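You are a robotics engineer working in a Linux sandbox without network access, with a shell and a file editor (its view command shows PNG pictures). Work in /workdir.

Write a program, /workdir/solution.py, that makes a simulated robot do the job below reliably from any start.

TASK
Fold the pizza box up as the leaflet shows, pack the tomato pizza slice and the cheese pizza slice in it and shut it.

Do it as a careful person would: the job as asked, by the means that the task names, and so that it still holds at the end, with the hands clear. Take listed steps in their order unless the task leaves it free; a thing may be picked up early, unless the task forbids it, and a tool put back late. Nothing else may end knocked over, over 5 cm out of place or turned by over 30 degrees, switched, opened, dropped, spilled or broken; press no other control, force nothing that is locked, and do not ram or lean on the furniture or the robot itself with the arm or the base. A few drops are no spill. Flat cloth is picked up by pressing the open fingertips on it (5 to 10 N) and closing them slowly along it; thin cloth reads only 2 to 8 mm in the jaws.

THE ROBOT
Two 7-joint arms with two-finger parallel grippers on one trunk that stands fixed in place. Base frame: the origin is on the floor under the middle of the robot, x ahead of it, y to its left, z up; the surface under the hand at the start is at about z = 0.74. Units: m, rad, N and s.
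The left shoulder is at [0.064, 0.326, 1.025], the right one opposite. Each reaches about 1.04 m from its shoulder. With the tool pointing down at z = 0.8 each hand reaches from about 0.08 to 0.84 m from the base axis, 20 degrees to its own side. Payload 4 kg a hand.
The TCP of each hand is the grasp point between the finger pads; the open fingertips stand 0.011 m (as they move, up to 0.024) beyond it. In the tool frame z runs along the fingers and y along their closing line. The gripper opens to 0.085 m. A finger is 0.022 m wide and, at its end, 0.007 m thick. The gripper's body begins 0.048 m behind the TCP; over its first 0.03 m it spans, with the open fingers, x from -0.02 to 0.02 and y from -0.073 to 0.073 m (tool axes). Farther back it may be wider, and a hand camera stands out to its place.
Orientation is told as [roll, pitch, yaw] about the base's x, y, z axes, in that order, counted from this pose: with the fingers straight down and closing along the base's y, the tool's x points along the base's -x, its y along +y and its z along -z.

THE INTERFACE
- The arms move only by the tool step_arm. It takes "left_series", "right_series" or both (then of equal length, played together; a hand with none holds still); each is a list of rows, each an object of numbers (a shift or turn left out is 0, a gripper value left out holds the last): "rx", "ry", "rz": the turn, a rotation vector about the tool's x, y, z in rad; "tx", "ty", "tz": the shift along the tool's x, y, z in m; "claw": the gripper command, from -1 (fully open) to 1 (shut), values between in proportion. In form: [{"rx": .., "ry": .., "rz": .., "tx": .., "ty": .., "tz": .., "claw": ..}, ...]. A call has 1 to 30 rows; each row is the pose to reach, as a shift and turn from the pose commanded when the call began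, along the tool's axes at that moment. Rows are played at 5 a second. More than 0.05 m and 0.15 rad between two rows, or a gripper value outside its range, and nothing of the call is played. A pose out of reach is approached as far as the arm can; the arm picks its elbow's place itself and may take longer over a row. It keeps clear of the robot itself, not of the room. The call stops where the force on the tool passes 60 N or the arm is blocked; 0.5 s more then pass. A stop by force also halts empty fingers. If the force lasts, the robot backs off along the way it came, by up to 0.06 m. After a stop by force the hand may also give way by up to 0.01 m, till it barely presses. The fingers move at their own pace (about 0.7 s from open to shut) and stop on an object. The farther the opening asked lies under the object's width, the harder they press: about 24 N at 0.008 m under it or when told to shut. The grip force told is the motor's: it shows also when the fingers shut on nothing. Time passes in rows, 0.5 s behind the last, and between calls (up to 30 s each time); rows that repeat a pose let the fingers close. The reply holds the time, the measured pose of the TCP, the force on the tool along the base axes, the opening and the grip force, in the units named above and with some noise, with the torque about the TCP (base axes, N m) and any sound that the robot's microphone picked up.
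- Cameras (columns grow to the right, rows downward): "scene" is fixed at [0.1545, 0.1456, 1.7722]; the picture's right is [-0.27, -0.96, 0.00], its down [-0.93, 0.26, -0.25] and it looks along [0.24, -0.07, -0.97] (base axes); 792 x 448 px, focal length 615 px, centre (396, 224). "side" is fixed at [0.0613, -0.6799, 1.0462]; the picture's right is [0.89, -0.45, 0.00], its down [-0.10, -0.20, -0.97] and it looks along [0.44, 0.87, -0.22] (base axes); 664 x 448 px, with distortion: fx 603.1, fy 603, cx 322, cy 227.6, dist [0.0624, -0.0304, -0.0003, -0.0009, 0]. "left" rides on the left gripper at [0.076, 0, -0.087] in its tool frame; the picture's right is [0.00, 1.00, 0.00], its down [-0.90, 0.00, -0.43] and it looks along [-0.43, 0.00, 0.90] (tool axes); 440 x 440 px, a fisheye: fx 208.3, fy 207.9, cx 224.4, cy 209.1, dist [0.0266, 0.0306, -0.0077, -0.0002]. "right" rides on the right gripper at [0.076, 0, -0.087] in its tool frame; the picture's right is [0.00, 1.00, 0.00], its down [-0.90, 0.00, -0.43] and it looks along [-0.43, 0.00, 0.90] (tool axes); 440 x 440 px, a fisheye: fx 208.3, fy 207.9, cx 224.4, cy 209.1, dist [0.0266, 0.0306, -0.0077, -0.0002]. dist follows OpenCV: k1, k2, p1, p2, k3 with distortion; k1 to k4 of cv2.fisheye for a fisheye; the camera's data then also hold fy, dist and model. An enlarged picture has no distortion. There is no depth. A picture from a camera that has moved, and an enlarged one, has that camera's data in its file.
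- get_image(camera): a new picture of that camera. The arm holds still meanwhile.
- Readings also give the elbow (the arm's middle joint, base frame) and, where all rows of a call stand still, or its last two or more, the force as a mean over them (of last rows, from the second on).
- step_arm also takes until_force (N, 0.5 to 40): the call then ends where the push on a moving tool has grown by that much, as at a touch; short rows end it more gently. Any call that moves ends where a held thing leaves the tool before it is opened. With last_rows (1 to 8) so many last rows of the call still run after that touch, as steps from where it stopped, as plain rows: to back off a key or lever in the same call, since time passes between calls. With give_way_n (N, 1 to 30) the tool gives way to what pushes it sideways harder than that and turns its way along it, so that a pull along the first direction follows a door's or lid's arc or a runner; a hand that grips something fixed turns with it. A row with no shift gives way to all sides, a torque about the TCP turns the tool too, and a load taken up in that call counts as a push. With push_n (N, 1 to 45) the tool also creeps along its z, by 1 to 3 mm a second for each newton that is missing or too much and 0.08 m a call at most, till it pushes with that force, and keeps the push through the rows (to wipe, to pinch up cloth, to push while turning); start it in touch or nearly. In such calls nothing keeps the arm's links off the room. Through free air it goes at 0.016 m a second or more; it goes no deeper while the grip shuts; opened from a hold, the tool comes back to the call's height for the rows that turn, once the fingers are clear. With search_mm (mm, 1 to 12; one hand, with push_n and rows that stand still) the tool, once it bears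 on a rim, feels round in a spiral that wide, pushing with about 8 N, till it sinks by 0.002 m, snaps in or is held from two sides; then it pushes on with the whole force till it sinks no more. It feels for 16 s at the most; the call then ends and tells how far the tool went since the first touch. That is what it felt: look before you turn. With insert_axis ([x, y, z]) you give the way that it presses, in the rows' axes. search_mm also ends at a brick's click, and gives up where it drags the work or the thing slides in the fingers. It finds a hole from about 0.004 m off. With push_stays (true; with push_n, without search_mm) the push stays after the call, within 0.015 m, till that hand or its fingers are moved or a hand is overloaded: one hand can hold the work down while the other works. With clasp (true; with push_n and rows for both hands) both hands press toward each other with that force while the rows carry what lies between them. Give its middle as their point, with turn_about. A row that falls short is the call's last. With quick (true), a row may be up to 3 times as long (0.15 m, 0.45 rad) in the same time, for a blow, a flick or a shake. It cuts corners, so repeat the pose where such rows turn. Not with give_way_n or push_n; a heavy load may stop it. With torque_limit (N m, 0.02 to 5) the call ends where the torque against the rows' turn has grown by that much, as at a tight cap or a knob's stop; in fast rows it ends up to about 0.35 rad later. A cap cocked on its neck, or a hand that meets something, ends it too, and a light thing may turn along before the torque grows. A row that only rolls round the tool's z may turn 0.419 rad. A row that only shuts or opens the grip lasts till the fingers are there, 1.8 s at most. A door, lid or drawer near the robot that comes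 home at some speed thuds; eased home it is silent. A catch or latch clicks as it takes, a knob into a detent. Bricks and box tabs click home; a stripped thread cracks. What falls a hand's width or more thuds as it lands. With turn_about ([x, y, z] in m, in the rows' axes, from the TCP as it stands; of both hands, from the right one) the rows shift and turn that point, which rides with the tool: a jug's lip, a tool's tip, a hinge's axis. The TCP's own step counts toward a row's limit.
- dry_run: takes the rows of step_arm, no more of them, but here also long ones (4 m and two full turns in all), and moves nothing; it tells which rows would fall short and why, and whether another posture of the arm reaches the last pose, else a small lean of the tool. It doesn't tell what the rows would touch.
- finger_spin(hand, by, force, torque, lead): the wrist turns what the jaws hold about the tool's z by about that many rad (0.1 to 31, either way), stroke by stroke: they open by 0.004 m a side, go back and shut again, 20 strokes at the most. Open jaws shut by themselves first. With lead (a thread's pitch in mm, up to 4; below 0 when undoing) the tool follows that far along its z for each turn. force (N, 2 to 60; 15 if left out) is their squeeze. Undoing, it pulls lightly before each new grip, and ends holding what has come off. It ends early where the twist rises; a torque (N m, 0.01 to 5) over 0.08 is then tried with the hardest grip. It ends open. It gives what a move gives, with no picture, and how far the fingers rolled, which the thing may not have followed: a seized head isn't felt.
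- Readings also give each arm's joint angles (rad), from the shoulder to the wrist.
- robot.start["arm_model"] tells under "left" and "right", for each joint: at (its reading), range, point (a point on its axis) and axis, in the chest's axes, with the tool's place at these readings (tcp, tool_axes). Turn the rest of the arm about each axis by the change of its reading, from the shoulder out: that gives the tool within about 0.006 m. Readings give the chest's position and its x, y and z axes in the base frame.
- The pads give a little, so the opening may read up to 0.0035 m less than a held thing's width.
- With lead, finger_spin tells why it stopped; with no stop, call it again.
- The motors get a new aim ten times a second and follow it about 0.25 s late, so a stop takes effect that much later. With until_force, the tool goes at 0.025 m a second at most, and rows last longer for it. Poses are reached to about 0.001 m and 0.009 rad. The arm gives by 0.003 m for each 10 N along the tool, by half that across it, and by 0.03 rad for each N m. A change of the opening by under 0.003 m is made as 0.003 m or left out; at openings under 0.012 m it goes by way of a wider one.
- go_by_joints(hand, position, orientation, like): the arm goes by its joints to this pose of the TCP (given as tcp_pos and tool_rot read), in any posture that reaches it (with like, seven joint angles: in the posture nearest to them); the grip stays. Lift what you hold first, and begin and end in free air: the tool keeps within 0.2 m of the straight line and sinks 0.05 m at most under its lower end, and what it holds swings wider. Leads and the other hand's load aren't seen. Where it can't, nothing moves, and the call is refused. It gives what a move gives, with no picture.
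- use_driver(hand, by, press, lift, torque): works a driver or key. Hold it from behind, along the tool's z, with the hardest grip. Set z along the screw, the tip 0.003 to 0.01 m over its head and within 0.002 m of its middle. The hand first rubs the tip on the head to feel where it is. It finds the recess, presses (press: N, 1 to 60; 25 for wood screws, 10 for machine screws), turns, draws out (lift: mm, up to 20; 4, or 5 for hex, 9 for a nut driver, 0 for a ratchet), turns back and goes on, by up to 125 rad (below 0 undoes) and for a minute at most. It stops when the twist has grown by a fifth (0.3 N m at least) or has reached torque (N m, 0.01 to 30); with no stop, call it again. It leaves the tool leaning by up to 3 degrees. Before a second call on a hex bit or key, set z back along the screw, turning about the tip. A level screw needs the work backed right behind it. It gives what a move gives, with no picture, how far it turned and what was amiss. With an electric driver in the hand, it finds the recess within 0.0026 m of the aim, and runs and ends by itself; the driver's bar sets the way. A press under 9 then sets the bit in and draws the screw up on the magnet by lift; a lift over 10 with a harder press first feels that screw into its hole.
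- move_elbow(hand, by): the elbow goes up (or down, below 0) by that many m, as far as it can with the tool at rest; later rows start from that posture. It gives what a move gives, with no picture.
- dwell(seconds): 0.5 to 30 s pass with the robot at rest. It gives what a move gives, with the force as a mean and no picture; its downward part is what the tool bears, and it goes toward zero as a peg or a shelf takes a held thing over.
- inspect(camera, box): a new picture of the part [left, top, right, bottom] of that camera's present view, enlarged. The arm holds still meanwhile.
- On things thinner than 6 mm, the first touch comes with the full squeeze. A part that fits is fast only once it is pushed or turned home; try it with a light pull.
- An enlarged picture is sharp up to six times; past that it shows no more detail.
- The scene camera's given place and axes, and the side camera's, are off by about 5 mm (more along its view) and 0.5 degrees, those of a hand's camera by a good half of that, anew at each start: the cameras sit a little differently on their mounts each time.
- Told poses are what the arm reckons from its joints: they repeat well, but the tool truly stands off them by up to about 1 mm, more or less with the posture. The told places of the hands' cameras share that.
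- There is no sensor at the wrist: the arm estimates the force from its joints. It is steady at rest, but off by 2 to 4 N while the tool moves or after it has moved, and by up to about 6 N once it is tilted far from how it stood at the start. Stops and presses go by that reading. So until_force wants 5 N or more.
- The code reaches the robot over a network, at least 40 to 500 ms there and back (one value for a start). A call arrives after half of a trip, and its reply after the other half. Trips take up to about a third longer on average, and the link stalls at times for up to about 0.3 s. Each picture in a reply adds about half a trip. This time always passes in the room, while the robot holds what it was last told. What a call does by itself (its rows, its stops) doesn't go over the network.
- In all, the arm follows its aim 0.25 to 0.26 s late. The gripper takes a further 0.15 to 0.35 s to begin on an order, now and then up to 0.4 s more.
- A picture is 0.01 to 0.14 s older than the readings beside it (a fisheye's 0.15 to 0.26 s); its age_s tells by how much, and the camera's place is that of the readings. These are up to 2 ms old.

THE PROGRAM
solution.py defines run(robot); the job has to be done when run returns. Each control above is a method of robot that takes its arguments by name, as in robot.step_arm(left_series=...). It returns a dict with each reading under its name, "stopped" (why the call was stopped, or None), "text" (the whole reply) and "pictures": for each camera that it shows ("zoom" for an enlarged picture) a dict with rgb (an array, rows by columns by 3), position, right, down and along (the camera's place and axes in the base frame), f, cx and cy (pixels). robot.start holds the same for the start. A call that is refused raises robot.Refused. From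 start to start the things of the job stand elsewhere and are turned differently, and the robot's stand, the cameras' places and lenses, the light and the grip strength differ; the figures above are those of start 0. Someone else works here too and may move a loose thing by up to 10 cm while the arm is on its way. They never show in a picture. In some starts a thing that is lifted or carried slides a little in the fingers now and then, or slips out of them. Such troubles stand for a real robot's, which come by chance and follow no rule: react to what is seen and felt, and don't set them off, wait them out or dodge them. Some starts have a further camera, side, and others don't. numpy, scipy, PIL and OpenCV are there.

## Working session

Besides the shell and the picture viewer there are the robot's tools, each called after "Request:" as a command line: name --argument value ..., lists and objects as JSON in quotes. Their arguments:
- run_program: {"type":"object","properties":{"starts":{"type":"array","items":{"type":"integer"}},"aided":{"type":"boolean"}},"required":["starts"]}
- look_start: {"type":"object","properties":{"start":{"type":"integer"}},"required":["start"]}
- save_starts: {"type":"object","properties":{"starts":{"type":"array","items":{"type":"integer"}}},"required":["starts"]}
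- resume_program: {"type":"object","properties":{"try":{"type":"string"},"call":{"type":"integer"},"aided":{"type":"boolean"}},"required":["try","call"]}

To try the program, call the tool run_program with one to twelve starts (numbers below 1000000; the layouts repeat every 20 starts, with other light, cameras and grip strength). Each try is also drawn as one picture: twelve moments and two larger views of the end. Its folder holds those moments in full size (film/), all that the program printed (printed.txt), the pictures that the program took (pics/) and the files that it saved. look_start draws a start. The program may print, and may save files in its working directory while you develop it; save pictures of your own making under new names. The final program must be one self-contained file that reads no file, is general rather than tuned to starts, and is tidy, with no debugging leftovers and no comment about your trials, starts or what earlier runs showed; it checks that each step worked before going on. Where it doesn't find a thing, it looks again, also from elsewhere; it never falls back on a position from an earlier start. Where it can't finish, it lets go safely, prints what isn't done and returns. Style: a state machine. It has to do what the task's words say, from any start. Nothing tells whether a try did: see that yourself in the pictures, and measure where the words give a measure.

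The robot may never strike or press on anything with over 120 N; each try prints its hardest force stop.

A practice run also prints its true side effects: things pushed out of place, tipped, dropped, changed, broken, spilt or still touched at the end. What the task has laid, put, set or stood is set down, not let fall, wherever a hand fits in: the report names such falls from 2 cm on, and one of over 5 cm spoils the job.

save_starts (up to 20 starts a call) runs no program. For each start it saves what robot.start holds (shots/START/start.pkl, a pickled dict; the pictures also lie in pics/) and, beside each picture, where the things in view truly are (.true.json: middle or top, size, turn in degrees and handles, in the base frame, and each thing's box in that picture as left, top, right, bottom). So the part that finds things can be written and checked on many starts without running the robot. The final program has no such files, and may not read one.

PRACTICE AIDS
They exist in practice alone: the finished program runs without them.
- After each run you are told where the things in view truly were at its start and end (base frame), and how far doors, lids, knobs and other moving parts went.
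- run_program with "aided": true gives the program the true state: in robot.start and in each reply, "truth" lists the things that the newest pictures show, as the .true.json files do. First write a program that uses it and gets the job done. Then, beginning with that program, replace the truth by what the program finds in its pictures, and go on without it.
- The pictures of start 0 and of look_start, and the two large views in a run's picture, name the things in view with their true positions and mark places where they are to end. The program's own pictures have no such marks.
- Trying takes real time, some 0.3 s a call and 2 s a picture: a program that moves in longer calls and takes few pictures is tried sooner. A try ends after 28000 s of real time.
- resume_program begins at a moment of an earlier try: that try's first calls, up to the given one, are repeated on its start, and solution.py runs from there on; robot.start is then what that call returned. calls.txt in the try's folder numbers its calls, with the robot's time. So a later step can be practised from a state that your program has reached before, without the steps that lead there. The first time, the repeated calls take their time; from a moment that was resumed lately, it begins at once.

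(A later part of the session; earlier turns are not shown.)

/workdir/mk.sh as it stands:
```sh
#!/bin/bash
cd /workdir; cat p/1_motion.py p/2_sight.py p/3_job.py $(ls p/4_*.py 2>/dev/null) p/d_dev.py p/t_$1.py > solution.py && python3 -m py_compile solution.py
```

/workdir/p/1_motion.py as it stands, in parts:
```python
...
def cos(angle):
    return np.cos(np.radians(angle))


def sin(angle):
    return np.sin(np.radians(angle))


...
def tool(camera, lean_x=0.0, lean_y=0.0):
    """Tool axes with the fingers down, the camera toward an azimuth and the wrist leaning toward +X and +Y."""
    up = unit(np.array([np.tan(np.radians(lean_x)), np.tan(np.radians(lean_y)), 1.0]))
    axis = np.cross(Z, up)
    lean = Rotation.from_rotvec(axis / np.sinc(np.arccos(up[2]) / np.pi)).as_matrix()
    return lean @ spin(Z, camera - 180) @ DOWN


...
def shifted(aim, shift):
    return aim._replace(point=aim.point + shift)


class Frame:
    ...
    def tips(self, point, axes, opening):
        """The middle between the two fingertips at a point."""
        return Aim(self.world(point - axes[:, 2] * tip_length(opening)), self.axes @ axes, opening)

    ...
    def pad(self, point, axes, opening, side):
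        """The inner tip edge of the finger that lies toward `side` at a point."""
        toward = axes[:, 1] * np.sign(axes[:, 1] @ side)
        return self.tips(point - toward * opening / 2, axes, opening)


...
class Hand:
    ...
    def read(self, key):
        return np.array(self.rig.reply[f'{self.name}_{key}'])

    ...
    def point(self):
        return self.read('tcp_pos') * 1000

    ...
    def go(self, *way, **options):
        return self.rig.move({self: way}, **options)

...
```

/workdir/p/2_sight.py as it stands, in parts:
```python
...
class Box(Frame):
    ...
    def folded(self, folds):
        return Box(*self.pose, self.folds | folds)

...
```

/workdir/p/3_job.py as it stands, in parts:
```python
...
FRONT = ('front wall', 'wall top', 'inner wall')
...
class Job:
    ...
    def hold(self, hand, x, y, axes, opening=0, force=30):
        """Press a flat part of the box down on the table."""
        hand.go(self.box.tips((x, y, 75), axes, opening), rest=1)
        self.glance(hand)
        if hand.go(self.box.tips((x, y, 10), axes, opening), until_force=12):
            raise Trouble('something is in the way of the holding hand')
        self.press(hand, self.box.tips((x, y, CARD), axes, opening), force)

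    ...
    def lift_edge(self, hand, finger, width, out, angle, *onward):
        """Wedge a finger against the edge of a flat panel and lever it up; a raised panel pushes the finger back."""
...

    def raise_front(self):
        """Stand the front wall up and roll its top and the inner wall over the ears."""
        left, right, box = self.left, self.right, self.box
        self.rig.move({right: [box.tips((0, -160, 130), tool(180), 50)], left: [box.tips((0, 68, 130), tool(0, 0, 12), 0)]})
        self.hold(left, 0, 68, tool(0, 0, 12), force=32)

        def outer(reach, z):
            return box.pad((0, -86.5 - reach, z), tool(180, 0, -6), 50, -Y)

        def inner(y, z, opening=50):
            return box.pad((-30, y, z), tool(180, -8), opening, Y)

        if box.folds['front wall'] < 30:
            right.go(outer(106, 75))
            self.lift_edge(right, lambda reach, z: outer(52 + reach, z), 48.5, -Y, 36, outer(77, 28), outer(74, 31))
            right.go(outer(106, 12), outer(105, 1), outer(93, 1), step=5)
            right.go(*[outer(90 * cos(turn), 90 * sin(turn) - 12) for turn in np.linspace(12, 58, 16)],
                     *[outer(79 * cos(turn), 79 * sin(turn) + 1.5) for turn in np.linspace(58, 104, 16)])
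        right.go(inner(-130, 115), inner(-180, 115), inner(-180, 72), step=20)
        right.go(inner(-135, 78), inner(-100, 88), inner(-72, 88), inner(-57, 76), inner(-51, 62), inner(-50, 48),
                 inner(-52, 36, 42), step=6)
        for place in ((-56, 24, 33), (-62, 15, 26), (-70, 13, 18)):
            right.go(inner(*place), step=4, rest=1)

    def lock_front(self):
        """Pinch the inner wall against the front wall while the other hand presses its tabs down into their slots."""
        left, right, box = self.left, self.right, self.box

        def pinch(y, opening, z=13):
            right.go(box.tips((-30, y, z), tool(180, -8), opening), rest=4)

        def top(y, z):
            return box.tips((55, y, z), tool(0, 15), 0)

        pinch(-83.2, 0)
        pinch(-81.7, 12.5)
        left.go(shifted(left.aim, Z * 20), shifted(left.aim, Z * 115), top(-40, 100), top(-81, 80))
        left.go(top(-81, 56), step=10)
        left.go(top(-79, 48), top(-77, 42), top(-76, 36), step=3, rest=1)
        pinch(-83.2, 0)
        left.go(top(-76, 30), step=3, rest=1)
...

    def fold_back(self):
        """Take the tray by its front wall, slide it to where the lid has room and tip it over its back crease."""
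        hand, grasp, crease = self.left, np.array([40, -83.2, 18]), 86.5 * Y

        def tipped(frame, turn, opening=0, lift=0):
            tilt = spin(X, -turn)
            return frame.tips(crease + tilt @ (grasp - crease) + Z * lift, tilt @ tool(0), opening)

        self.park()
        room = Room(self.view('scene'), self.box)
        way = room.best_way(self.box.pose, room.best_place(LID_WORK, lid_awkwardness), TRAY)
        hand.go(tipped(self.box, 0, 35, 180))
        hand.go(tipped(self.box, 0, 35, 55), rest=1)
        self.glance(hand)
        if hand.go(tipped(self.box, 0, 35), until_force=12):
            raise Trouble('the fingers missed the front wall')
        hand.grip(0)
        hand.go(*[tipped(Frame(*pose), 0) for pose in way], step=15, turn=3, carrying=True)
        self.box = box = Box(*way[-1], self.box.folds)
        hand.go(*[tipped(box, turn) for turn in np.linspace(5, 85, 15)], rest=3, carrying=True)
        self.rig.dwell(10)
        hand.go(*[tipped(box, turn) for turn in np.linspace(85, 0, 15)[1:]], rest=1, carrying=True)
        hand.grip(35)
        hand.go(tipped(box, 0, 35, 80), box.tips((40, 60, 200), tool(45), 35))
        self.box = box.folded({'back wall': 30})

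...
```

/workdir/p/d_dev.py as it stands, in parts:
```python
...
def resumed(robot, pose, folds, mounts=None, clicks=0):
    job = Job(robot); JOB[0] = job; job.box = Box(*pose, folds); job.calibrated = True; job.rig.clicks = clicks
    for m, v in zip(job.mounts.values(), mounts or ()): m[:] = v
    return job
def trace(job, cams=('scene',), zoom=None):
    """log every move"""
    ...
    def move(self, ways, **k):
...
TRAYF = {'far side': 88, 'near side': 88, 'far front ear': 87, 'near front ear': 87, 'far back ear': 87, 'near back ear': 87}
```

```bash
cd /workdir; for r in 029 030 031 032; do echo "=== $r"; grep -v "^\[\]" runs/${r}_start1/printed.txt | sed 's/ q \[.*//; s/lbe=[0-9]* //; s/lfe=[0-9]* //; s/rbe=[0-9]* //; s/rfe=[0-9]* //; s/ls=[0-9]* //; s/rs=[0-9]* //' | tr '\n' ' ' | sed 's/ \[\([0-9]*s\)\]/\n[\1]/g' | cut -c1-210; echo; done
```

```text
=== 029
   TRUTH ([0.413, 0.18, 0.741], -1.0, 0) fw=88 iw=34 wt=10
[261s] inner -57 70     r tip [ -0.6 -33.4  70. ] err [-0.7 -1.6  0.5] 0.003 F [ 1.  -1.1  4.5] op 50.8    TRUTH ([0.413, 0.18, 0.741], -1.0, 0) fw=90 iw=44 wt=16
[263s] inner -51 60     r tip [ -0.6 -27.9  59.3] err [-0.7 -2.  -0.2] 0.006 F [-0.7 -0.6  4.7] op 50.8    TRUTH ([0.413, 0.18, 0.741], -1.0, 0) fw=91 iw=49 wt=34
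[264s] inner -50 50     r tip [ -0.1 -25.9  50.2] err [-0.2 -1.1  0.7] 0.005 F [-0.3 -2.1  4.9] op 50.8    TRUTH ([0.413, 0.18, 0.741], -1.0, 0) fw=90 iw=49 wt=52
[266s] inner -52 43     r tip [ -0.1 -27.3  43.4] err [-0.1 -0.5  0.9] 0.004 F [1.6 0.8 4. ] op 50.4    TRUTH ([0.413, 0.18, 0.741], -1.0, 0) fw=90 iw=49 wt=65    TRUTH ([0.413, 0.18, 0.741], -1.0, 0) fw=51 iw=
[273s] roll -128 52     r tip [  -0.7 -153.8   47.5] err [-0.6 -0.8 -1.4] 0.004 F [2.3 0.  0.9] op 50.4    TRUTH ([0.413, 0.18, 0.741], -1.0, 0) fw=51 iw=26 wt=31
[276s] roll -105 58     r tip [  -0.9 -131.3   53.4] err [-0.8 -1.3 -1.5] 0.004 F [ 0.4 -0.1  0.6] op 50.4    TRUTH ([0.413, 0.18, 0.741], -1.0, 0) fw=71 iw=26 wt=34
[278s] roll -88 60     r tip [  -1.1 -114.2   54.9] err [-1.  -1.2 -2. ] 0.003 F [ 2.  -0.5  2.9] op 50.4    TRUTH ([0.413, 0.18, 0.741], -1.0, 0) fw=86 iw=26 wt=34
[280s] roll -80 58     r tip [  -1.1 -106.2   53.4] err [-1.  -1.2 -1.5] 0.003 F [ 0.3 -1.   2.1] op 50.8    TRUTH ([0.413, 0.18, 0.741], -1.0, 0) fw=90 iw=26 wt=36
[281s] roll -77 52     r tip [  -1.1 -102.    49.7] err [-1.  -0.1  0.8] 0.005 F [-0.2 -0.4  5. ] op 51.6    TRUTH ([0.413, 0.18, 0.741], -1.0, 0) fw=86 iw=28 wt=42
[282s] roll -75 46     r tip [ -1.1 -99.9  44.4] err [-1.1 -0.   1.5] 0.005 F [-0.2 -0.   6.1] op 52.4    TRUTH ([0.413, 0.18, 0.741], -1.0, 0) fw=80 iw=33 wt=51
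[284s] roll -73 40     r tip [ -1.1 -98.   37.7] err [-1.1 -0.   0.8] 0.004 F [0.9 0.8 5.3] op 53.2    TRUTH ([0.413, 0.18, 0.741], -1.0, 0) fw=76 iw=36 wt=55
[286s] roll -72 33     r tip [ -0.8 -97.   30.6] err [-0.9 -0.   0.7] 0.003 F [1.2 0.6 4. ] op 54.0    TRUTH ([0.413, 0.18, 0.741], -1.0, 0) fw=72 iw=38 wt=57
[287s] roll -73 27     r tip [ -0.7 -98.1  24.9] err [-0.8 -0.1  1. ] 0.004 F [-0.3  0.3  5.6] op 54.4    TRUTH ([0.413, 0.18, 0.741], -1.0, 0) fw=68 iw=41 wt=62
[288s] roll -76 22     r tip [  -0.8 -100.9   20.1] err [-0.8  0.1  1.2] 0.004 F [-0.6  0.9  4.4] op 54.8    TRUTH ([0.413, 0.18, 0.741], -1.0, 0) fw=64 iw=42 wt=65
[290s] near     r tip [ -0.5 -81.4  23.8] err [-0.6  0.5  1.5] 0.007 F [-0.8 -0.2  6.1] op 35.2    TRUTH ([0.413, 0.18, 0.741], -1.0, 0) fw=86 iw=40 wt=59
[292s] shut     r tip [ -0.6 -82.3  23.7] err [-0.7  0.8  3.9] 0.007 F [-1.5 -0.2  9.3] op 35.2    TRUTH ([0.413, 0.18, 0.741], -1.0, 0) fw=85 iw=40 wt=60
[294s] drag     r tip [ -0.3 -83.3  19.3] err [-0.3 -0.1  7.5] 0.003 F [-2.1 -2.4 15.4] op 35.2    TRUTH ([0.413, 0.18, 0.741], -1.0, 0) fw=85 iw=40 wt=68    STOP stopped in row 4 (right hand): the held thing l

=== 030
[246s] arc     r tip [  -0.  -157.1   14.3] err [  0.1 -12.6  -2.4] 0.032 F [ -0.2 -18.7   2.9] op 52.8    TRUTH ([0.412, 0.18, 0.741], -1.0, 0) iw=10 wt=9
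[247s] arc     r tip [   0.2 -152.4   23.2] err [  0.3 -13.5  -1.2] 0.037 F [ -0.6 -19.9   6.6] op 52.8    TRUTH ([0.413, 0.181, 0.741], -1.0, 0) iw=18 wt=14
[250s] arc     r tip [   0.2 -142.6   33.6] err [  0.3 -11.4   4.6] 0.038 F [ -2.4 -19.4  17.5] op 53.6    TRUTH ([0.413, 0.181, 0.741], -1.0, 0) iw=43 wt=6
[251s] fold -146     r tip [  -0.8 -122.9   25.3] err [-0.6 -1.9 -3.2] 0.013 F [ 0.  -1.5 -1.1] op 50.8    TRUTH ([0.413, 0.181, 0.741], -1.0, 0) fw=4 iw=71 wt=5
[253s] fold -136     r tip [  -0.7 -112.4   27.6] err [-0.5 -1.4 -0.9] 0.010 F [ 0.7 -4.2  2.4] op 50.8    TRUTH ([0.413, 0.181, 0.741], -1.0, 0) fw=3 iw=84 wt=9
[254s] fold -126     r tip [  -0.6 -101.9   28.3] err [-0.5 -0.9 -0.2] 0.010 F [ 0.8 -3.5  2.1] op 50.8    TRUTH ([0.413, 0.181, 0.741], -1.0, 0) fw=7 iw=104 wt=10
[257s] back     r tip [  -1.5 -144.8    6.4] err [-1.3  0.1 -1.1] 0.005 F [0.8 1.7 1.2] op 50.4    TRUTH ([0.413, 0.181, 0.741], -1.0, 0) fw=1 iw=52 wt=1
[259s] raise     r tip [  -0.4 -116.9   30. ] err [-0.3  0.1 -0.6] 0.005 F [-0.4 -1.5 -0.7] op 50.8    TRUTH ([0.413, 0.181, 0.741], -1.0, 0) fw=10 iw=70 wt=4
[261s] raise     r tip [ -0.5 -95.9  53.1] err [-0.4  0.7 -0.1] 0.005 F [ 1.3 -1.6 -0.6] op 50.8    TRUTH ([0.413, 0.181, 0.741], -1.0, 0) fw=11 iw=94 wt=8
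[264s] raise     r tip [ -0.8 -50.4  62.5] err [-0.7  0.1 -0.5] 0.005 F [ 0.8  1.  -0.3] op 50.4    TRUTH ([0.413, 0.181, 0.741], -1.0, 0) iw=52 rs=89
[266s] free     r tip [ -0.6 -74.6 109.2] err [-0.5  0.2 -0.3] 0.005 F [ 0.8  1.6 -0.4] op 50.4    TRUTH ([0.413, 0.181, 0.741], -1.0, 0) iw=52 rs=89
[270s] roll -128 58     r tip [ -30.8 -152.8   54.2] err [-0.7  0.1 -0.7] 0.003 F [0.3 0.2 0.5] op 50.4    TRUTH ([0.413, 0.181, 0.741], -1.0, 0) iw=52 rs=89
[273s] roll -100 70     r tip [ -30.5 -124.5   66.8] err [-0.4  0.4 -0.1] 0.003 F [1.9 0.1 0.8] op 50.4    TRUTH ([0.413, 0.181, 0.741], -1.0, 0) iw=52 rs=89
[275s] roll -74 72     r tip [-30.5 -98.5  68.2] err [-0.5  0.5 -0.7] 0.003 F [0.9 0.4 1.1] op 50.4    TRUTH ([0.413, 0.18, 0.741], -1.0, 0) iw=52 rs=89
[277s] roll -64 62     r tip [-30.2 -88.6  58.4] err [-0.2  0.4 -0.5] 0.003 F [0.6 1.6 1.1] op 50.4    TRUTH ([0.413, 0.18, 0.741], -1.0, 0) iw=52 rs=89
[279s] roll -59 48     r tip [-30.3 -84.   44.1] err [-0.2 -0.  -0.8] 0.003 F [ 1.  -0.1  0.6] op 50.4    TRUTH ([0.414, 0.18, 0.741], -1.0, 0) iw=52 rs=89
[281s] roll -58 38     r tip [-30.7 -77.2  35.6] err [-0.5  0.8 -0.9] 0.009 F [1.2 0.1 0.9] op 40.4    TRUTH ([0.414, 0.18, 0.741], -1.0, 0) iw=52 rs=89
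[282s] roll -63 30     r tip [-30.8 -75.7  29.3] err [-0.6  0.3 -0.6] 0.009 F [0.5 1.1 0. ] op 26.4    TRUTH ([0.414, 0.18, 0.741], -1.0, 0) iw=52 rs=89
[283s] roll -70 26     r tip [-30.7 -78.3  26.2] err [-0.4  0.7 -0.1] 0.009 F [1.8 2.2 0.2] op 18.4    TRUTH ([0.414, 0.18, 0.741], -1.0, 0) iw=52 rs=89
[285s] shut     r tip [-30.2 -82.8  21.9] err [-0.1  0.4  0.1] 0.007 F [3.4 0.1 2. ] op 2.8    TRUTH ([0.414, 0.18, 0.741], -1.0, 0) iw=52 rs=89
[287s] loose     r tip [-30.6 -83.   22.2] err [-0.5  0.2 -0.1] 0.006 F [1.2 1.  1.3] op 12.8    TRUTH ([0.414, 0.18, 0.741], -1.0, 0) iw=52 rs=89
[289s] drag     r tip [-31.3 -82.9  13.1] err [-1.2  0.2 -1.2] 0.007 F [ 1.4  1.3 -0.2] op 12.8    TRUTH ([0.414, 0.18, 0.741], -1.0, 0) iw=52 rs=89 

=== 031
[266s] roll -135 78     r tip [ -30.4 -160.5   73.1] err [-0.7 -0.5 -1.8] 0.005 F [1.5 0.5 0.5] op 50.4    TRUTH ([0.413, 0.18, 0.741], -1.0, 0) fw=59 iw=21 wt=2
[269s] roll -100 88     r tip [ -30.5 -126.1   83.4] err [-0.8 -1.1 -1.5] 0.006 F [ 0.9 -0.8  0.1] op 50.4    TRUTH ([0.413, 0.18, 0.741], -1.0, 0) fw=78 iw=23 wt=4
[271s] roll -72 88     r tip [-30.  -98.2  83.4] err [-0.3 -1.2 -1.5] 0.005 F [ 2.6 -1.3  1.3] op 50.0    TRUTH ([0.413, 0.18, 0.741], -1.0, 0) fw=90 iw=28 wt=7
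[273s] roll -57 76     r tip [-29.9 -82.4  72.9] err [-0.2 -0.5  0. ] 0.007 F [ 1.9 -1.2  4.2] op 50.8    TRUTH ([0.413, 0.18, 0.741], -1.0, 0) fw=90 iw=41 wt=14
[275s] roll -51 62     r tip [-29.8 -76.   59. ] err [-0.1 -0.1  0.1] 0.007 F [1.1 0.  4.5] op 50.8    TRUTH ([0.413, 0.18, 0.741], -1.0, 0) fw=90 iw=66 wt=15
[277s] roll -50 48     r tip [-29.8 -75.1  45.1] err [-0.1 -0.2  0.2] 0.007 F [1.5 0.7 4.6] op 51.2    TRUTH ([0.413, 0.18, 0.741], -1.0, 0) fw=90 iw=91 wt=14
[278s] roll -54 38     r tip [-30.3 -73.3  36.4] err [-0.5  0.6 -0.1] 0.006 F [1.7 0.6 4.8] op 40.8    TRUTH ([0.413, 0.18, 0.741], -1.0, 0) fw=90 iw=112 wt=12
[280s] roll -62 31     r tip [-30.  -74.8  31.1] err [-0.1  0.6  0.3] 0.003 F [0.7 2.2 4.2] op 27.6    TRUTH ([0.413, 0.18, 0.741], -1.0, 0) fw=89 iw=129 wt=9
[282s] roll -70 28     r tip [-30.4 -77.9  29.7] err [-0.4  1.5  1.4] 0.006 F [0.9 2.7 6.8] op 20.4    TRUTH ([0.413, 0.18, 0.741], -1.0, 0) fw=90 iw=134 wt=16
[284s] near     r tip [-30.3 -79.3  29.2] err [-0.3  2.7  2.9] 0.008 F [1.4 4.9 8.4] op 17.6    TRUTH ([0.413, 0.18, 0.741], -1.0, 0) fw=90 iw=133 wt=24
[288s] over     l tip [ 53.8 -82.   58.5] err [-1.3 -0.1  0.5] 0.002 F [ 1.2 -1.   1.3] op 0.0    TRUTH ([0.413, 0.179, 0.742], -1.0, 0) fw=90 iw=130 wt=32
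[290s] press 52     l tip [ 53.8 -82.9  57.4] err [-1.4 -0.9  5.4] 0.006 F [-1.4  0.2 11.9] op 0.0    TRUTH ([0.413, 0.179, 0.742], -1.0, 1) bw=-1 fw=90 iw=129 wt=33 time: 289.6;left_tcp_pos: [0.4714, 0.0961, 0
[291s] press 46     l tip [ 53.9 -83.2  57.2] err [-1.3 -1.2 11.2] 0.008 F [-3.   0.6 21.5] op 0.0    TRUTH ([0.413, 0.179, 0.743], -1.0, 1) bw=-1 fw=90 iw=129 wt=35 time: 291.0;left_tcp_pos: [0.4715, 0.0958, 0
[292s] press 40     l tip [ 53.9 -83.9  57.3] err [-1.3 -1.9 17.3] 0.011 F [-5.1  2.4 32.9] op 0.0    TRUTH ([0.413, 0.179, 0.744], -1.0, 2) bw=-1 fw=90 iw=127 wt=38 time: 292.4;left_tcp_pos: [0.4714, 0.0951, 0
[296s] press 34     l tip [ 56.3 -82.6  52.7] err [ 1.  -0.4 18.8] 0.014 F [-4.8  9.7 42.3] op 0.0    TRUTH ([0.415, 0.179, 0.745], -2.0, 3) bw=-2 fw=89 iw=95 l=-1 wt=75 time: 296.5;left_tcp_pos: [0.4738, 0.096
[298s] press 28     l tip [ 56.4 -83.4  52.7] err [ 1.1 -1.2 24.8] 0.017 F [-7.1 11.1 54. ] op 0.0    TRUTH ([0.416, 0.179, 0.746], -2.0, 3) bw=-2 fw=89 iw=95 l=-1 wt=76 time: 297.9;left_tcp_pos: [0.4738, 0.095
[300s] shut     r tip [-29.7 -82.8  24.8] err [0.2 0.2 0.9] 0.018 F [ 3.1 -2.8  2.2] op 14.4    TRUTH ([0.416, 0.179, 0.743], -2.0, 1) bw=-1 fw=89 iw=95 l=-1 wt=75
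[302s] open     r tip [-30.4 -83.   23.4] err [-0.4  0.3 -0.3] 0.007 F [1.9 0.6 1.3] op 30.0    TRUTH ([0.417, 0.177, 0.756], -2.0, 10) bw=-3 fw=89 iw=95 l=-1 wt=76
[306s] free     r tip [-31.  -82.3  88.7] err [-1.  1. -1.] 0.007 F [ 1.2  0.8 -0.2] op 30.0    TRUTH ([0.415, 0.184, 0.741], -3.0, 0) fw=52 iw=76 wt=41 

=== 032
[271s] rolled     r tip [-30.4 -72.6  34.5] err [-0.7  0.4  0.3] 0.003 F [1.  0.8 4. ] op 42.8    TRUTH ([0.413, 0.18, 0.741], -1.0, 0) fw=89 iw=114 wt=11
[272s] roll -56 24     r tip [-30.1 -73.1  22.3] err [-0.2 -0.7 -1. ] 0.004 F [2.1 2.4 1.5] op 33.6    TRUTH ([0.413, 0.18, 0.741], -1.0, 0) fw=89 iw=131 wt=10
[274s] roll -62 15     r tip [-30.7 -74.5  17. ] err [-0.7  0.3  2.1] 0.007 F [0.6 1.5 6.5] op 26.4    TRUTH ([0.413, 0.18, 0.741], -1.0, 0) fw=90 iw=134 wt=16
[276s] roll -70 13     r tip [-31.  -80.1  13.4] err [-0.9 -1.   0.1] 0.006 F [1.8 0.8 5.4] op 15.6    TRUTH ([0.413, 0.18, 0.741], -1.0, 0) fw=91 iw=128 wt=41
[278s] shut     r tip [-31.2 -83.6  10.6] err [-1.1 -0.3 -2.2] 0.007 F [0.5 4.1 1.9] op 9.2    TRUTH ([0.413, 0.18, 0.741], -1.0, 0) fw=91 iw=122 l=-1 wt=57
[280s] loose     r tip [-31.1 -82.   11.7] err [-1.  -0.4 -1.6] 0.007 F [0.5 2.9 1. ] op 13.2    TRUTH ([0.413, 0.18, 0.741], -1.0, 0) fw=90 iw=122 l=-1 wt=51
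[284s] over     l tip [ 54.2 -81.5  57.1] err [-0.8 -0.6  1.1] 0.002 F [-1.1  2.3  2.7] op 0.0    TRUTH ([0.413, 0.179, 0.742], -1.0, 0) fw=90 iw=122 wt=50
[286s] press 48     l tip [ 54.3 -81.4  56.2] err [-0.8 -2.4  8.2] 0.004 F [-3.3  2.  16.7] op 0.0    TRUTH ([0.413, 0.179, 0.742], -1.0, 0) fw=90 iw=118 wt=56
[287s] press 42     l tip [ 54.5 -80.5  55.1] err [-0.6 -3.5 13.1] 0.008 F [-4.   0.1 25.3] op 0.0    TRUTH ([0.414, 0.179, 0.742], -1.0, 0) fw=90 iw=104 wt=70
[289s] press 36     l tip [ 54.7 -80.8  54.9] err [-0.5 -4.7 18.9] 0.011 F [-6.2  1.2 37. ] op 0.0    TRUTH ([0.414, 0.179, 0.742], -1.0, 0) fw=89 iw=104 wt=71
[291s] shut     r tip [-30.7 -84.   11.5] err [-0.7 -0.7 -1.3] 0.004 F [-0.2 -1.2  3. ] op 9.2    TRUTH ([0.415, 0.179, 0.742], -1.0, 0) fw=90 iw=108 wt=72 time: 291.3 left_tcp_pos: [0.4734, 0.1002, 0.8165] lef
[293s] press     l tip [ 55.9 -79.   52.7] err [ 0.7 -2.8 24.8] 0.015 F [-8.4  5.1 48.7] op 0.0    TRUTH ([0.415, 0.179, 0.742], -1.0, 1) bw=-1 fw=90 iw=106 wt=74 time: 292.9 left_tcp_pos: [0.4735, 0.1001, 0.81
[295s] off     r tip [-30.6 -83.9  11.2] err [-0.7 -0.6 -1.6] 0.005 F [0.8 0.  3.2] op 9.2    TRUTH ([0.415, 0.179, 0.742], -1.0, 0) fw=90 iw=105 wt=75
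[299s] open     r tip [-31.7 -83.7  11.8] err [-1.6 -0.4 -1.9] 0.006 F [ 2.8 -0.3  0.2] op 30.0    TRUTH ([0.415, 0.179, 0.741], -1.0, 0) fw=90 iw=109 wt=70
[300s] free     r tip [-31.1 -84.1  88.6] err [-1.  -0.8 -1.1] 0.006 F [0.4 0.5 1.2] op 30.0    TRUTH ([0.415, 0.179, 0.741], -1.0, 0) fw=90 iw=109 wt=70 
```

```bash
cd /workdir; python3 - <<'E'
s=open('p/3_job.py').read()
def between(a,b,new):
    global s
    i=s.index(a); j=s.index(b,i) if b else len(s)
    s=s[:i]+new+s[j:]
between("    def raise_front(self):","    def fold_back(",'''    def raise_front(self):
        """Lift the flat front panels off the table and stand them up."""
        def finger(reach, z):
            return self.box.pad((0, -86.5 - reach, z), tool(180, 0, -6), 50, -Y)

        hand = self.right
        hand.go(finger(106, 75))
        self.lift_edge(hand, lambda reach, z: finger(52 + reach, z), 48.5, -Y, 36, finger(77, 28), finger(74, 31))
        hand.go(finger(106, 12), finger(105, 1), finger(93, 1), step=5)
        hand.go(*[finger(90 * cos(turn), 90 * sin(turn) - 12) for turn in np.linspace(12, 58, 16)],
                *[finger(79 * cos(turn), 79 * sin(turn) + 1.5) for turn in np.linspace(58, 104, 16)])

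    def inner_finger(self, y, z, opening=50):
        """The right hand astride the front wall, placed by the finger that is inside the tray."""
        return self.box.pad((-30, y, z), tool(180, -8), opening, Y)

    def roll_front(self, over):
        """Roll the inner wall over the ears, come down past its lower edge and pinch that toward the front wall."""
        hand, finger = self.right, self.inner_finger
        hand.go(finger(-130, 115), finger(-180, 115), finger(-180, over[0][1]), step=20)
        hand.go(*[finger(*place) for place in (*over, (-50, 48), (-52, 36, 42))], step=6)
        hand.go(finger(-54, 24, 36), finger(-54, 0, 36), step=4, rest=1)
        for place in ((-55, 5, 35), (-61, 5, 28), (-69, 5, 20), (-83.2, 5, 0)):
            hand.go(finger(*place), step=4, rest=3)

    def seat_tabs(self):
        """Press the inner wall's tabs down into their slots while the right hand keeps it against the front wall."""
        def top(y, z):
            return self.box.tips((55, y, z), tool(0, 15), 0)

        left, right = self.left, self.right
        right.go(self.inner_finger(-75.5, 5, 12.5), rest=4)
        left.go(shifted(left.aim, Z * 20), shifted(left.aim, Z * 115), top(-40, 100), top(-81, 80))
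        left.go(top(-81, 56), step=10)
        left.go(top(-79, 48), top(-77, 42), top(-76, 36), step=3, rest=1)
        right.go(self.inner_finger(-83.2, 5, 0), rest=4)
        left.go(top(-76, 30), step=3, rest=1)
        left.go(top(-80, 100), step=10)

    def press_front(self):
        """Press the top of the front wall down flat."""
        def top(y, z):
            return self.box.tips((0, y, z), tool(0), 0)

        self.left.go(shifted(self.left.aim, Z * max(top(0, 100).point[2] - self.left.aim.point[2], 0)))
        self.left.go(top(-82, 100), top(-82, 80))
        self.left.go(top(-82, 56), step=10)
        self.left.go(top(-81, 48), top(-80, 43), top(-80, 33), step=3, rest=2)
        self.left.go(top(-82, 100), step=10)
        self.left.go(self.box.tips((30, 100, 160), tool(0), 0))

    def fold_front(self):
        left, right, box = self.left, self.right, self.box
        self.rig.clicks = 0
        self.rig.move({right: [box.tips((0, -160, 130), tool(180), 50)], left: [box.tips((0, 68, 130), tool(0, 0, 12), 0)]})
        self.hold(left, 0, 68, tool(0, 0, 12), force=32)
        if box.folds['front wall'] < 30:
            self.raise_front()
            self.roll_front([(-135, 78), (-100, 88), (-72, 88), (-57, 76), (-51, 62)])
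        else:
            self.roll_front([(-135, 59), (-70, 60), (-54, 56)])
        if self.rig.clicks < 2:
            self.seat_tabs()
        right.go(self.inner_finger(-68, 6, 30), rest=4)
        right.go(self.inner_finger(-58, 20, 50), self.inner_finger(-58, 90), self.inner_finger(-100, 115), step=15)
        right.go(box.tips((-100, -150, 130), tool(180), 50))
        self.box = box.folded(dict.fromkeys(FRONT, 90))
        if self.rig.clicks >= 2 or True:
            self.press_front()

''')
open('p/3_job.py','w').write(s)
E
cat > p/t_b.py <<'E'
def run(robot):
    job = resumed(robot, (421.7, 188.9, -0.5), TRAYF)
    _r = job.raise_front
    def r(): _r(); trace(job, ('left',))
    job.raise_front = r
    try: job.fold_front()
    except Trouble as e: print('TROUBLE', e)
E
./mk.sh b
```

```text
(no output)
```

Request:
resume_program --try "042_start5" --call 160 --aided true

```text
start 5: the program ran to its end; ended at 478 s after 61 calls; force stops 0; side effects: none; picture: runs/044_start5/film.png
truly, at the start (base frame, m): pizza box middle [0.351, 0.188, 0.741], turned 0.0 degrees; tomato pizza slice middle [0.609, -0.078, 0.757], turned -169.0 degrees; pizza box inside top [0.351, 0.19, 0.743], turned 0.0 degrees; cheese pizza slice middle [0.523, -0.095, 0.757], turned -169.0 degrees; pizza board middle [0.566, -0.087, 0.744], turned 101.0 degrees; clear pane middle [0.473, -0.25, 0.794], turned 0.0 degrees; pizza box right back ear middle [0.455, 0.299, 0.741], turned to 0.0 degrees (shut 90.0, open 0.0); pizza box right lid wing middle [0.445, 0.408, 0.741], turned to 0.0 degrees (shut 90.0, open 0.0); pane holder middle [0.473, -0.28, 0.752], turned 0.0 degrees; pizza box right front ear middle [0.457, 0.076, 0.741], turned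 to -0.0 degrees (shut 90.0, open 0.0); yellow sign middle [0.473, -0.31, 0.765], turned 0.0 degrees; leaflet middle [0.738, 0.29, 0.873], turned -95.0 degrees; pizza box inner wall middle [0.351, 0.023, 0.741], turned to 0.0 degrees (shut 90.0, open 0.0); pizza box lid middle [0.349, 0.404, 0.741], turned to -0.0 degrees (shut 90.0, open 0.0); pizza box back wall middle [0.35, 0.299, 0.741], turned to -0.0 degrees (shut 90.0, open 0.0); pizza box wall top middle [0.351, 0.05, 0.741], turned to 0.0 degrees (shut 90.0, open 0.0)
truly, at the end (base frame, m): pizza box middle [0.424, 0.189, 0.742], turned -1.0 degrees; tomato pizza slice middle [0.609, -0.078, 0.757], turned -169.0 degrees; pizza box inside top [0.424, 0.191, 0.743], turned -1.0 degrees; cheese pizza slice middle [0.523, -0.095, 0.757], turned -169.0 degrees; pizza box left front ear middle [0.371, 0.106, 0.766], turned to 89.6 degrees (shut 90.0, open 0.0); pizza box wall top middle [0.423, 0.105, 0.789], turned to 94.9 degrees (shut 90.0, open 0.0); pizza box right back ear middle [0.48, 0.272, 0.766], turned to 88.4 degrees (shut 90.0, open 0.0); pizza box front wall middle [0.423, 0.102, 0.766], turned to 89.4 degrees (shut 90.0, open 0.0); pizza box inner wall middle [0.423, 0.109, 0.765], turned to 84.2 degrees (shut 90.0, open 0.0); pizza box left back ear middle [0.371, 0.274, 0.766], turned to 86.8 degrees (shut 90.0, open 0.0); pizza box back wall middle [0.425, 0.3, 0.742], turned to -0.0 degrees (shut 90.0, open 0.0); pizza box right side middle [0.506, 0.188, 0.766], turned to 89.8 degrees (shut 90.0, open 0.0); pizza box left side middle [0.343, 0.19, 0.766], turned to 89.8 degrees (shut 90.0, open 0.0); pizza box right front ear middle [0.475, 0.105, 0.766], turned to 89.6 degrees (shut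 90.0, open 0.0); pizza box lid middle [0.427, 0.405, 0.741], turned to 0.0 degrees (shut 90.0, open 0.0); pizza box right lid wing middle [0.522, 0.407, 0.742], turned to 0.3 degrees (shut 90.0, open 0.0)
truly, parts that move: pizza box right back ear turns from 90 (shut) to 0 (open) degrees: 0 at the start, 0 to 88.5 on the way, 88.4 at the end; pizza box right lid wing turns from 90 (shut) to 0 (open) degrees: 0 at the start, 0 to 0.3 on the way, 0.3 at the end; pizza box right front ear turns from 90 (shut) to 0 (open) degrees: -0 at the start, -0 to 90.8 on the way, 89.6 at the end; pizza box inner wall turns from 90 (shut) to 0 (open) degrees: 0 at the start, 0 to 108.5 on the way, 84.2 at the end; pizza box lid turns from 90 (shut) to 0 (open) degrees: -0 at the start, -0.6 to -0 on the way, 0 at the end; pizza box back wall turns from 90 (shut) to 0 (open) degrees: -0 at the start, -1.5 to 0.6 on the way, -0 at the end; pizza box wall top turns from 90 (shut) to 0 (open) degrees: 0 at the start, 0 to 97.1 on the way, 94.9 at the end; pizza box left front ear turns from 90 (shut) to 0 (open) degrees: 87.6 at the start, 87.6 to 90.8 on the way, 89.6 at the end

446s L [ 54.9 -82.2  80.2] w0 g[-0.1 -1.3  0.2] F[-1. -1. -0.] r [-29.8 -81.4   5.1] w12 g[0.2 0.4 0.1] F[-1. -2. -1.] | [1.3 2.1] fw=90 top=78 in=100 fFE=90 nFE=90
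448s L [ 54.6 -82.   56.2] w0 g[-0.4 -1.1  0.2] F[ 0. -1. -0.] r [-29.8 -81.4   5.1] w12 g[0.2 0.4 0.1] F[-1. -2. -1.] | [1.3 2.1] fw=90 top=78 in=100 fFE=90 nFE=90
   heard  click, click
451s L [ 55.4 -79.8  52. ] w0 g[ 0.1 -3.7 16.1] F[-5. -1. 30.] r [-30.2 -81.6   5.4] w12 g[-0.2  0.3  0.4] F[-1. -2. -1.] | [1.3 2.1] fw=90 top=94 in=86 fFE=90 nFE=90
453s l [ 55.6 -80.3  52. ] w0 g[ 0.3 -4.2 16.1] F[-4. -1. 30.] R [-30.3 -82.1   5.5] w10 g[-0.5  1.1  0.9] F[-2.  2.  2.] | [1.3 2.1] fw=90 top=95 in=86 fFE=90 nFE=90
454s L [ 55.9 -80.3  51.9] w0 g[ 0.5 -4.2 22. ] F[-5.  1. 40.] r [-30.2 -82.2   5.5] w10 g[-0.4  0.9  0.9] F[-1.  2.  2.] | [1.3 2.1] fw=90 top=95 in=86 fFE=90 nFE=90
457s L [ 54.7 -80.9 100.9] w0 g[-0.4 -1.   0.9] F[ 1. -1. -2.] r [-29.6 -83.2   5.6] w9 g[0.2 0.  1. ] F[-1. -1.  2.] | [2.3 0.1] fw=90 top=95 in=86 fFE=90 nFE=90
460s l [ 54.8 -80.8 100.5] w0 g[-0.3 -0.9  0.5] F[ 1. -1. -2.] R [-29.7 -82.9   6.6] w30 g[0.2 0.2 0.5] F[-1.  1.  1.] | [2.3 0.1] fw=89 top=93 in=86 fFE=90 nFE=90
463s l [ 54.7 -80.8 100.5] w0 g[-0.4 -0.9  0.5] F[ 1. -1. -2.] R [ -30.8 -124.9  115.5] w50 g[-0.9  0.2  0.4] F[-1.  1. -0.] | [2.3 0.1] fw=89 top=93 in=86 fFE=90 nFE=90
464s l [ 54.8 -80.8 100.5] w0 g[-0.3 -0.9  0.5] F[ 1. -1. -2.] R [ -99.4 -149.7  130.7] w50 g[0.5 0.3 0.6] F[ 1.  0. -1.] | [2.3 0.1] fw=89 top=93 in=86 fFE=90 nFE=90
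465s L [ 54.8 -80.8 101.4] w0 g[-0.3 -0.9  0.6] F[ 0. -1. -1.] r [ -99.6 -149.3  130.4] w50 g[0.4 0.8 0.3] F[ 1.  0. -1.] | [2.3 0.1] top=93 in=86 fFE=90 nFE=90
467s L [ -0.5 -82.8  80.6] w0 g[-0.5 -0.8  0.6] F[-1. -0.  1.] r [-100.5 -149.2  130. ] w50 g[-0.5  0.9 -0.1] F[ 0. -0. -1.] | [2.3 0.1] top=93 in=86 fFE=90 nFE=90
470s L [  0.1 -83.1  56.1] w0 g[ 0.2 -1.1  0.1] F[ 0. -1. -1.] r [-100.4 -149.3  130.1] w50 g[-0.4  0.8  0. ] F[ 0. -0. -1.] | [2.3 0.1] top=93 in=86 fFE=90 nFE=90
473s L [ -0.2 -84.6  49.6] w0 g[-0.3 -4.5 16.6] F[-5.  2. 34.] r [-100.8 -149.3  130.2] w50 g[-0.8  0.8  0.1] F[ 0. -0. -0.] | [2.3 0.1] top=95 in=84 fFE=90 nFE=90
475s L [ -0.9 -83.3 101.1] w0 g[-0.9 -1.2  1.1] F[-1. -1. -1.] r [-100.4 -149.3  130.1] w50 g[-0.4  0.8  0. ] F[ 0. -0. -0.] | [2.3 0.1] top=95 in=84 fFE=90 nFE=90
477s L [ 29.1  98.6 160.4] w0 g[-0.9 -1.2  0.4] F[ 0. -1. -0.] r [-100.4 -149.2  130.2] w50 g[-0.4  0.9  0.1] F[-0.  0. -0.] | [2.3 0.1] top=95 in=84 fFE=90 nFE=90
```

```bash
cd /workdir && ls p w runs | head -120 && cat p/mk.sh 2>/dev/null; cat mk.sh; wc -l p/*.py
```

```text
p:
1_motion.py
2_sight.py
3_job.py
4_states.py
d_dev.py
t_a.py
t_b.py
t_survey.py

runs:
002_start0
003_start1
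004_start1
005_start1
006_start1
007_start1
008_start1
009_start1
010_start1
011_start1
012_start1
013_start1
014_start1
015_start1
016_start1
017_start1
018_start1
019_start1
020_start1
021_start1
022_start1
023_start1
024_start1
025_start1
026_start1
027_start1
028_start1
029_start1
030_start1
031_start1
032_start1
033_start1
034_start1
035_start1
036_start1
037_start1
038_start1
039_start1
040_start0
040_start1
040_start10
040_start11
040_start2
040_start3
040_start4
040_start5
040_start6
040_start7
040_start8
040_start9
041_start4
042_start2
042_start3
042_start5
042_start8
043_start5
044_start5

w:
a.png
all0.png
all1.png
b.png
dev.py
e1.py
e10.py
e11.py
e12.py
e13.py
e14.py
e15.py
e16.py
e17.py
e18.py
e19.py
e2.py
e3.py
e4.py
e5.py
e6.py
e7.py
e8.py
e9.py
fake.py
geo.py
k1.py
k2.py
lay.py
lib.py
m1.py
m2.py
mont.py
st.py
t1.py
t2.py
util.py
v1.py
v10.py
v11.py
v12.py
v2.py
v3.py
v4.py
v5.py
v6.py
v7.py
v8.py
v9.py
#!/bin/bash
cd /workdir; cat p/1_motion.py p/2_sight.py p/3_job.py $(ls p/4_*.py 2>/dev/null) p/d_dev.py p/t_$1.py > solution.py && python3 -m py_compile solution.py
  222 p/1_motion.py
  367 p/2_sight.py
  473 p/3_job.py
   77 p/4_states.py
  112 p/d_dev.py
    0 p/t_a.py
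    7 p/t_b.py
   20 p/t_survey.py
 1278 total
```

```bash
cd /workdir && cat p/1_motion.py
```

```text
"""Fold a pizza box, pack two slices in it and shut it.

Lengths are in mm and angles in degrees. The box frame has its origin on the table under the middle
of the base panel, +Y toward the lid and +X toward the side that is farther from the robot.
"""
import re
from collections import namedtuple
from contextlib import suppress
from enum import Enum

import cv2
import numpy as np
from scipy import ndimage
from scipy.spatial.transform import Rotation

X, Y, Z = np.eye(3)
TABLE = 740.0
DOWN = np.diag([-1.0, 1.0, -1.0])


class Trouble(Exception):
    """A step did not go as planned."""


def cos(angle):
    return np.cos(np.radians(angle))


def sin(angle):
    return np.sin(np.radians(angle))


def spin(axis, angle):
    """The matrix of a turn about a unit axis."""
    return cv2.Rodrigues(np.asarray(axis, float) * np.radians(angle))[0]


def rotvec(matrix):
    return Rotation.from_matrix(matrix).as_rotvec()


def unit(vector):
    return vector / np.linalg.norm(vector)


def tool(camera, lean_x=0.0, lean_y=0.0):
    """Tool axes with the fingers down, the camera toward an azimuth and the wrist leaning toward +X and +Y."""
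    up = unit(np.array([np.tan(np.radians(lean_x)), np.tan(np.radians(lean_y)), 1.0]))
    axis = np.cross(Z, up)
    lean = Rotation.from_rotvec(axis / np.sinc(np.arccos(up[2]) / np.pi)).as_matrix()
    return lean @ spin(Z, camera - 180) @ DOWN


def tip_length(opening):
    """How far the fingertips stand beyond the TCP."""
    return np.interp(opening, [0, 10, 20, 30, 40, 50, 60, 70, 85],
                     [23.8, 24.3, 24.3, 23.7, 22.5, 20.9, 18.7, 16.0, 10.9])


Aim = namedtuple('Aim', 'point axes opening')


def shifted(aim, shift):
    return aim._replace(point=aim.point + shift)


class Frame:
    """A level frame on the table; it makes hand poses from places given in it."""

    def __init__(self, x, y, yaw, z=TABLE):
        self.origin = np.array([x, y, z], float)
        self.yaw = yaw
        self.axes = spin(Z, yaw)

    def world(self, points):
        return np.asarray(points, float) @ self.axes.T + self.origin

    def local(self, points):
        return (np.asarray(points, float) - self.origin) @ self.axes

    def tips(self, point, axes, opening):
        """The middle between the two fingertips at a point."""
        return Aim(self.world(point - axes[:, 2] * tip_length(opening)), self.axes @ axes, opening)

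    def transfer(self, aim, other):
        """The aim that stands in another frame as the given one stands in this."""
        return Aim(other.world(self.local(aim.point)), other.axes @ self.axes.T @ aim.axes, aim.opening)

    def pad(self, point, axes, opening, side):
        """The inner tip edge of the finger that lies toward `side` at a point."""
        toward = axes[:, 1] * np.sign(axes[:, 1] @ side)
        return self.tips(point - toward * opening / 2, axes, opening)


ROBOT = Frame(0, 0, 0)


# ---------------------------------------------------------------- moving the arms

class Hand:
    """One hand: its last command and its readings."""

    def __init__(self, rig, name):
        self.rig, self.name = rig, name
        self.aim = Aim(self.point, self.axes, min(85.0, self.opening))

    def read(self, key):
        return np.array(self.rig.reply[f'{self.name}_{key}'])

    @property
    def point(self):
        return self.read('tcp_pos') * 1000

    @property
    def axes(self):
        return Rotation.from_euler('xyz', self.read('tool_rot')).as_matrix() @ DOWN

    @property
    def opening(self):
        return float(self.read('opening')) * 1000

    @property
    def give(self):
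        """How far the hand has been pushed off its commanded place."""
        return self.point - self.aim.point

    def go(self, *way, **options):
        return self.rig.move({self: way}, **options)

    def grip(self, opening):
        self.go(self.aim._replace(opening=opening), rest=4)


def split(start, way, step, turn):
    """Rows from a start through the aims of a way, none longer than step and turn."""
    rows = []
    for aim in way:
        shift, twist = aim.point - start.point, rotvec(start.axes.T @ aim.axes)
        count = int(np.ceil(max(np.linalg.norm(shift) / step, np.linalg.norm(twist) / np.radians(turn), 1e-6)))
        for part in np.arange(1, count + 1) / count:
            axes = start.axes @ Rotation.from_rotvec(twist * part).as_matrix()
            rows.append(Aim(start.point + shift * part, axes, aim.opening))
        start = aim
    return rows


class Rig:
    """Both arms, moved through lists of aims."""

    def __init__(self, robot):
        self.robot, self.reply = robot, robot.start
        self.left, self.right = self.hands = Hand(self, 'left'), Hand(self, 'right')
        self.clicks = 0

    def call(self, name, **arguments):
        try:
            self.reply = getattr(self.robot, name)(**arguments)
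        except self.robot.Refused as refusal:
            raise Trouble(f'{name} was refused: {refusal}') from None
        self.clicks += str(self.reply.get('heard', '')).count('click')
        return self.reply['stopped']

    def dwell(self, seconds):
        self.call('dwell', seconds=seconds)

    def send(self, rows, **options):
        """Play one call of rows and return why it stopped, if it did."""
        for hand, aims in rows.items():
            series = options[f'{hand.name}_series'] = []
            for aim in aims:
                shift = (aim.point - hand.aim.point) @ hand.aim.axes / 1000
                twist = rotvec(hand.aim.axes.T @ aim.axes)
                claw = np.clip(1 - aim.opening / 42.5, -1, 1)
                series.append(dict(zip(('tx', 'ty', 'tz', 'rx', 'ry', 'rz', 'claw'),
                                       map(float, (*shift, *twist, claw)))))
        stopped = self.call('step_arm', **options)
        for hand, aims in rows.items():
            hand.aim = aims[-1]
        short = [hand for hand in rows if np.linalg.norm(hand.give) > 30
                 or np.linalg.norm(rotvec(hand.aim.axes.T @ hand.axes)) > 0.12]
        for hand in self.hands if stopped else short:
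            hand.aim = Aim(hand.point, hand.axes, hand.aim.opening)
        if short and not stopped:
            raise Trouble(f'the {short[0].name} hand fell short of its pose')
        return stopped

    def move(self, ways, step=40.0, turn=7.5, rest=0, carrying=False, **options):
        """Move the hands along their ways together; tell whether a touch ended the move early.

        Card that springs off a finger stops a call like a dropped load, and a stop relaxes both arms.
        Unless something is being carried, the idle hand then takes up its press again and the move goes on.
        """
        rows = {hand: split(hand.aim, way, step, turn) for hand, way in ways.items()}
        idle = {hand: hand.aim for hand in self.hands if hand not in ways}
        count = max(map(len, rows.values())) + rest
        rows = {hand: aims + aims[-1:] * (count - len(aims)) for hand, aims in rows.items()}
        while any(rows.values()):
            stopped = self.send({hand: aims[:30] for hand, aims in rows.items()}, **options)
            if not stopped:
                rows = {hand: aims[30:] for hand, aims in rows.items()}
                continue
            if 'left the tool' not in stopped and 'until_force' in options:
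                return True
            if 'left the tool' not in stopped or carrying:
                raise Trouble(stopped)
            for hand, aim in idle.items():
                if np.linalg.norm(aim.point - hand.aim.point) > 2:
                    self.send({hand: split(hand.aim, [aim], 6, turn)})
            row = re.search(r'row (\d+)', stopped)
            rows = {hand: aims[min(int(row.group(1)) if row else 30, len(aims)) - 1:] for hand, aims in rows.items()}
            leads = {hand: split(hand.aim, aims[:1], step, turn) for hand, aims in rows.items()}
            count = max(map(len, leads.values()))
            rows = {hand: leads[hand] + aims[:1] * (count - len(leads[hand])) + aims[1:]
                    for hand, aims in rows.items()}
        return False

    def swing(self, hand, aim, posture):
        """Go to an aim by the joints, in the posture nearest to the given one."""
        orientation = Rotation.from_matrix(aim.axes @ DOWN).as_euler('xyz')
        self.call('go_by_joints', hand=hand.name, position=(aim.point / 1000).tolist(),
                  orientation=orientation.tolist(), like=list(posture))
        hand.aim = aim._replace(opening=hand.aim.opening)
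```

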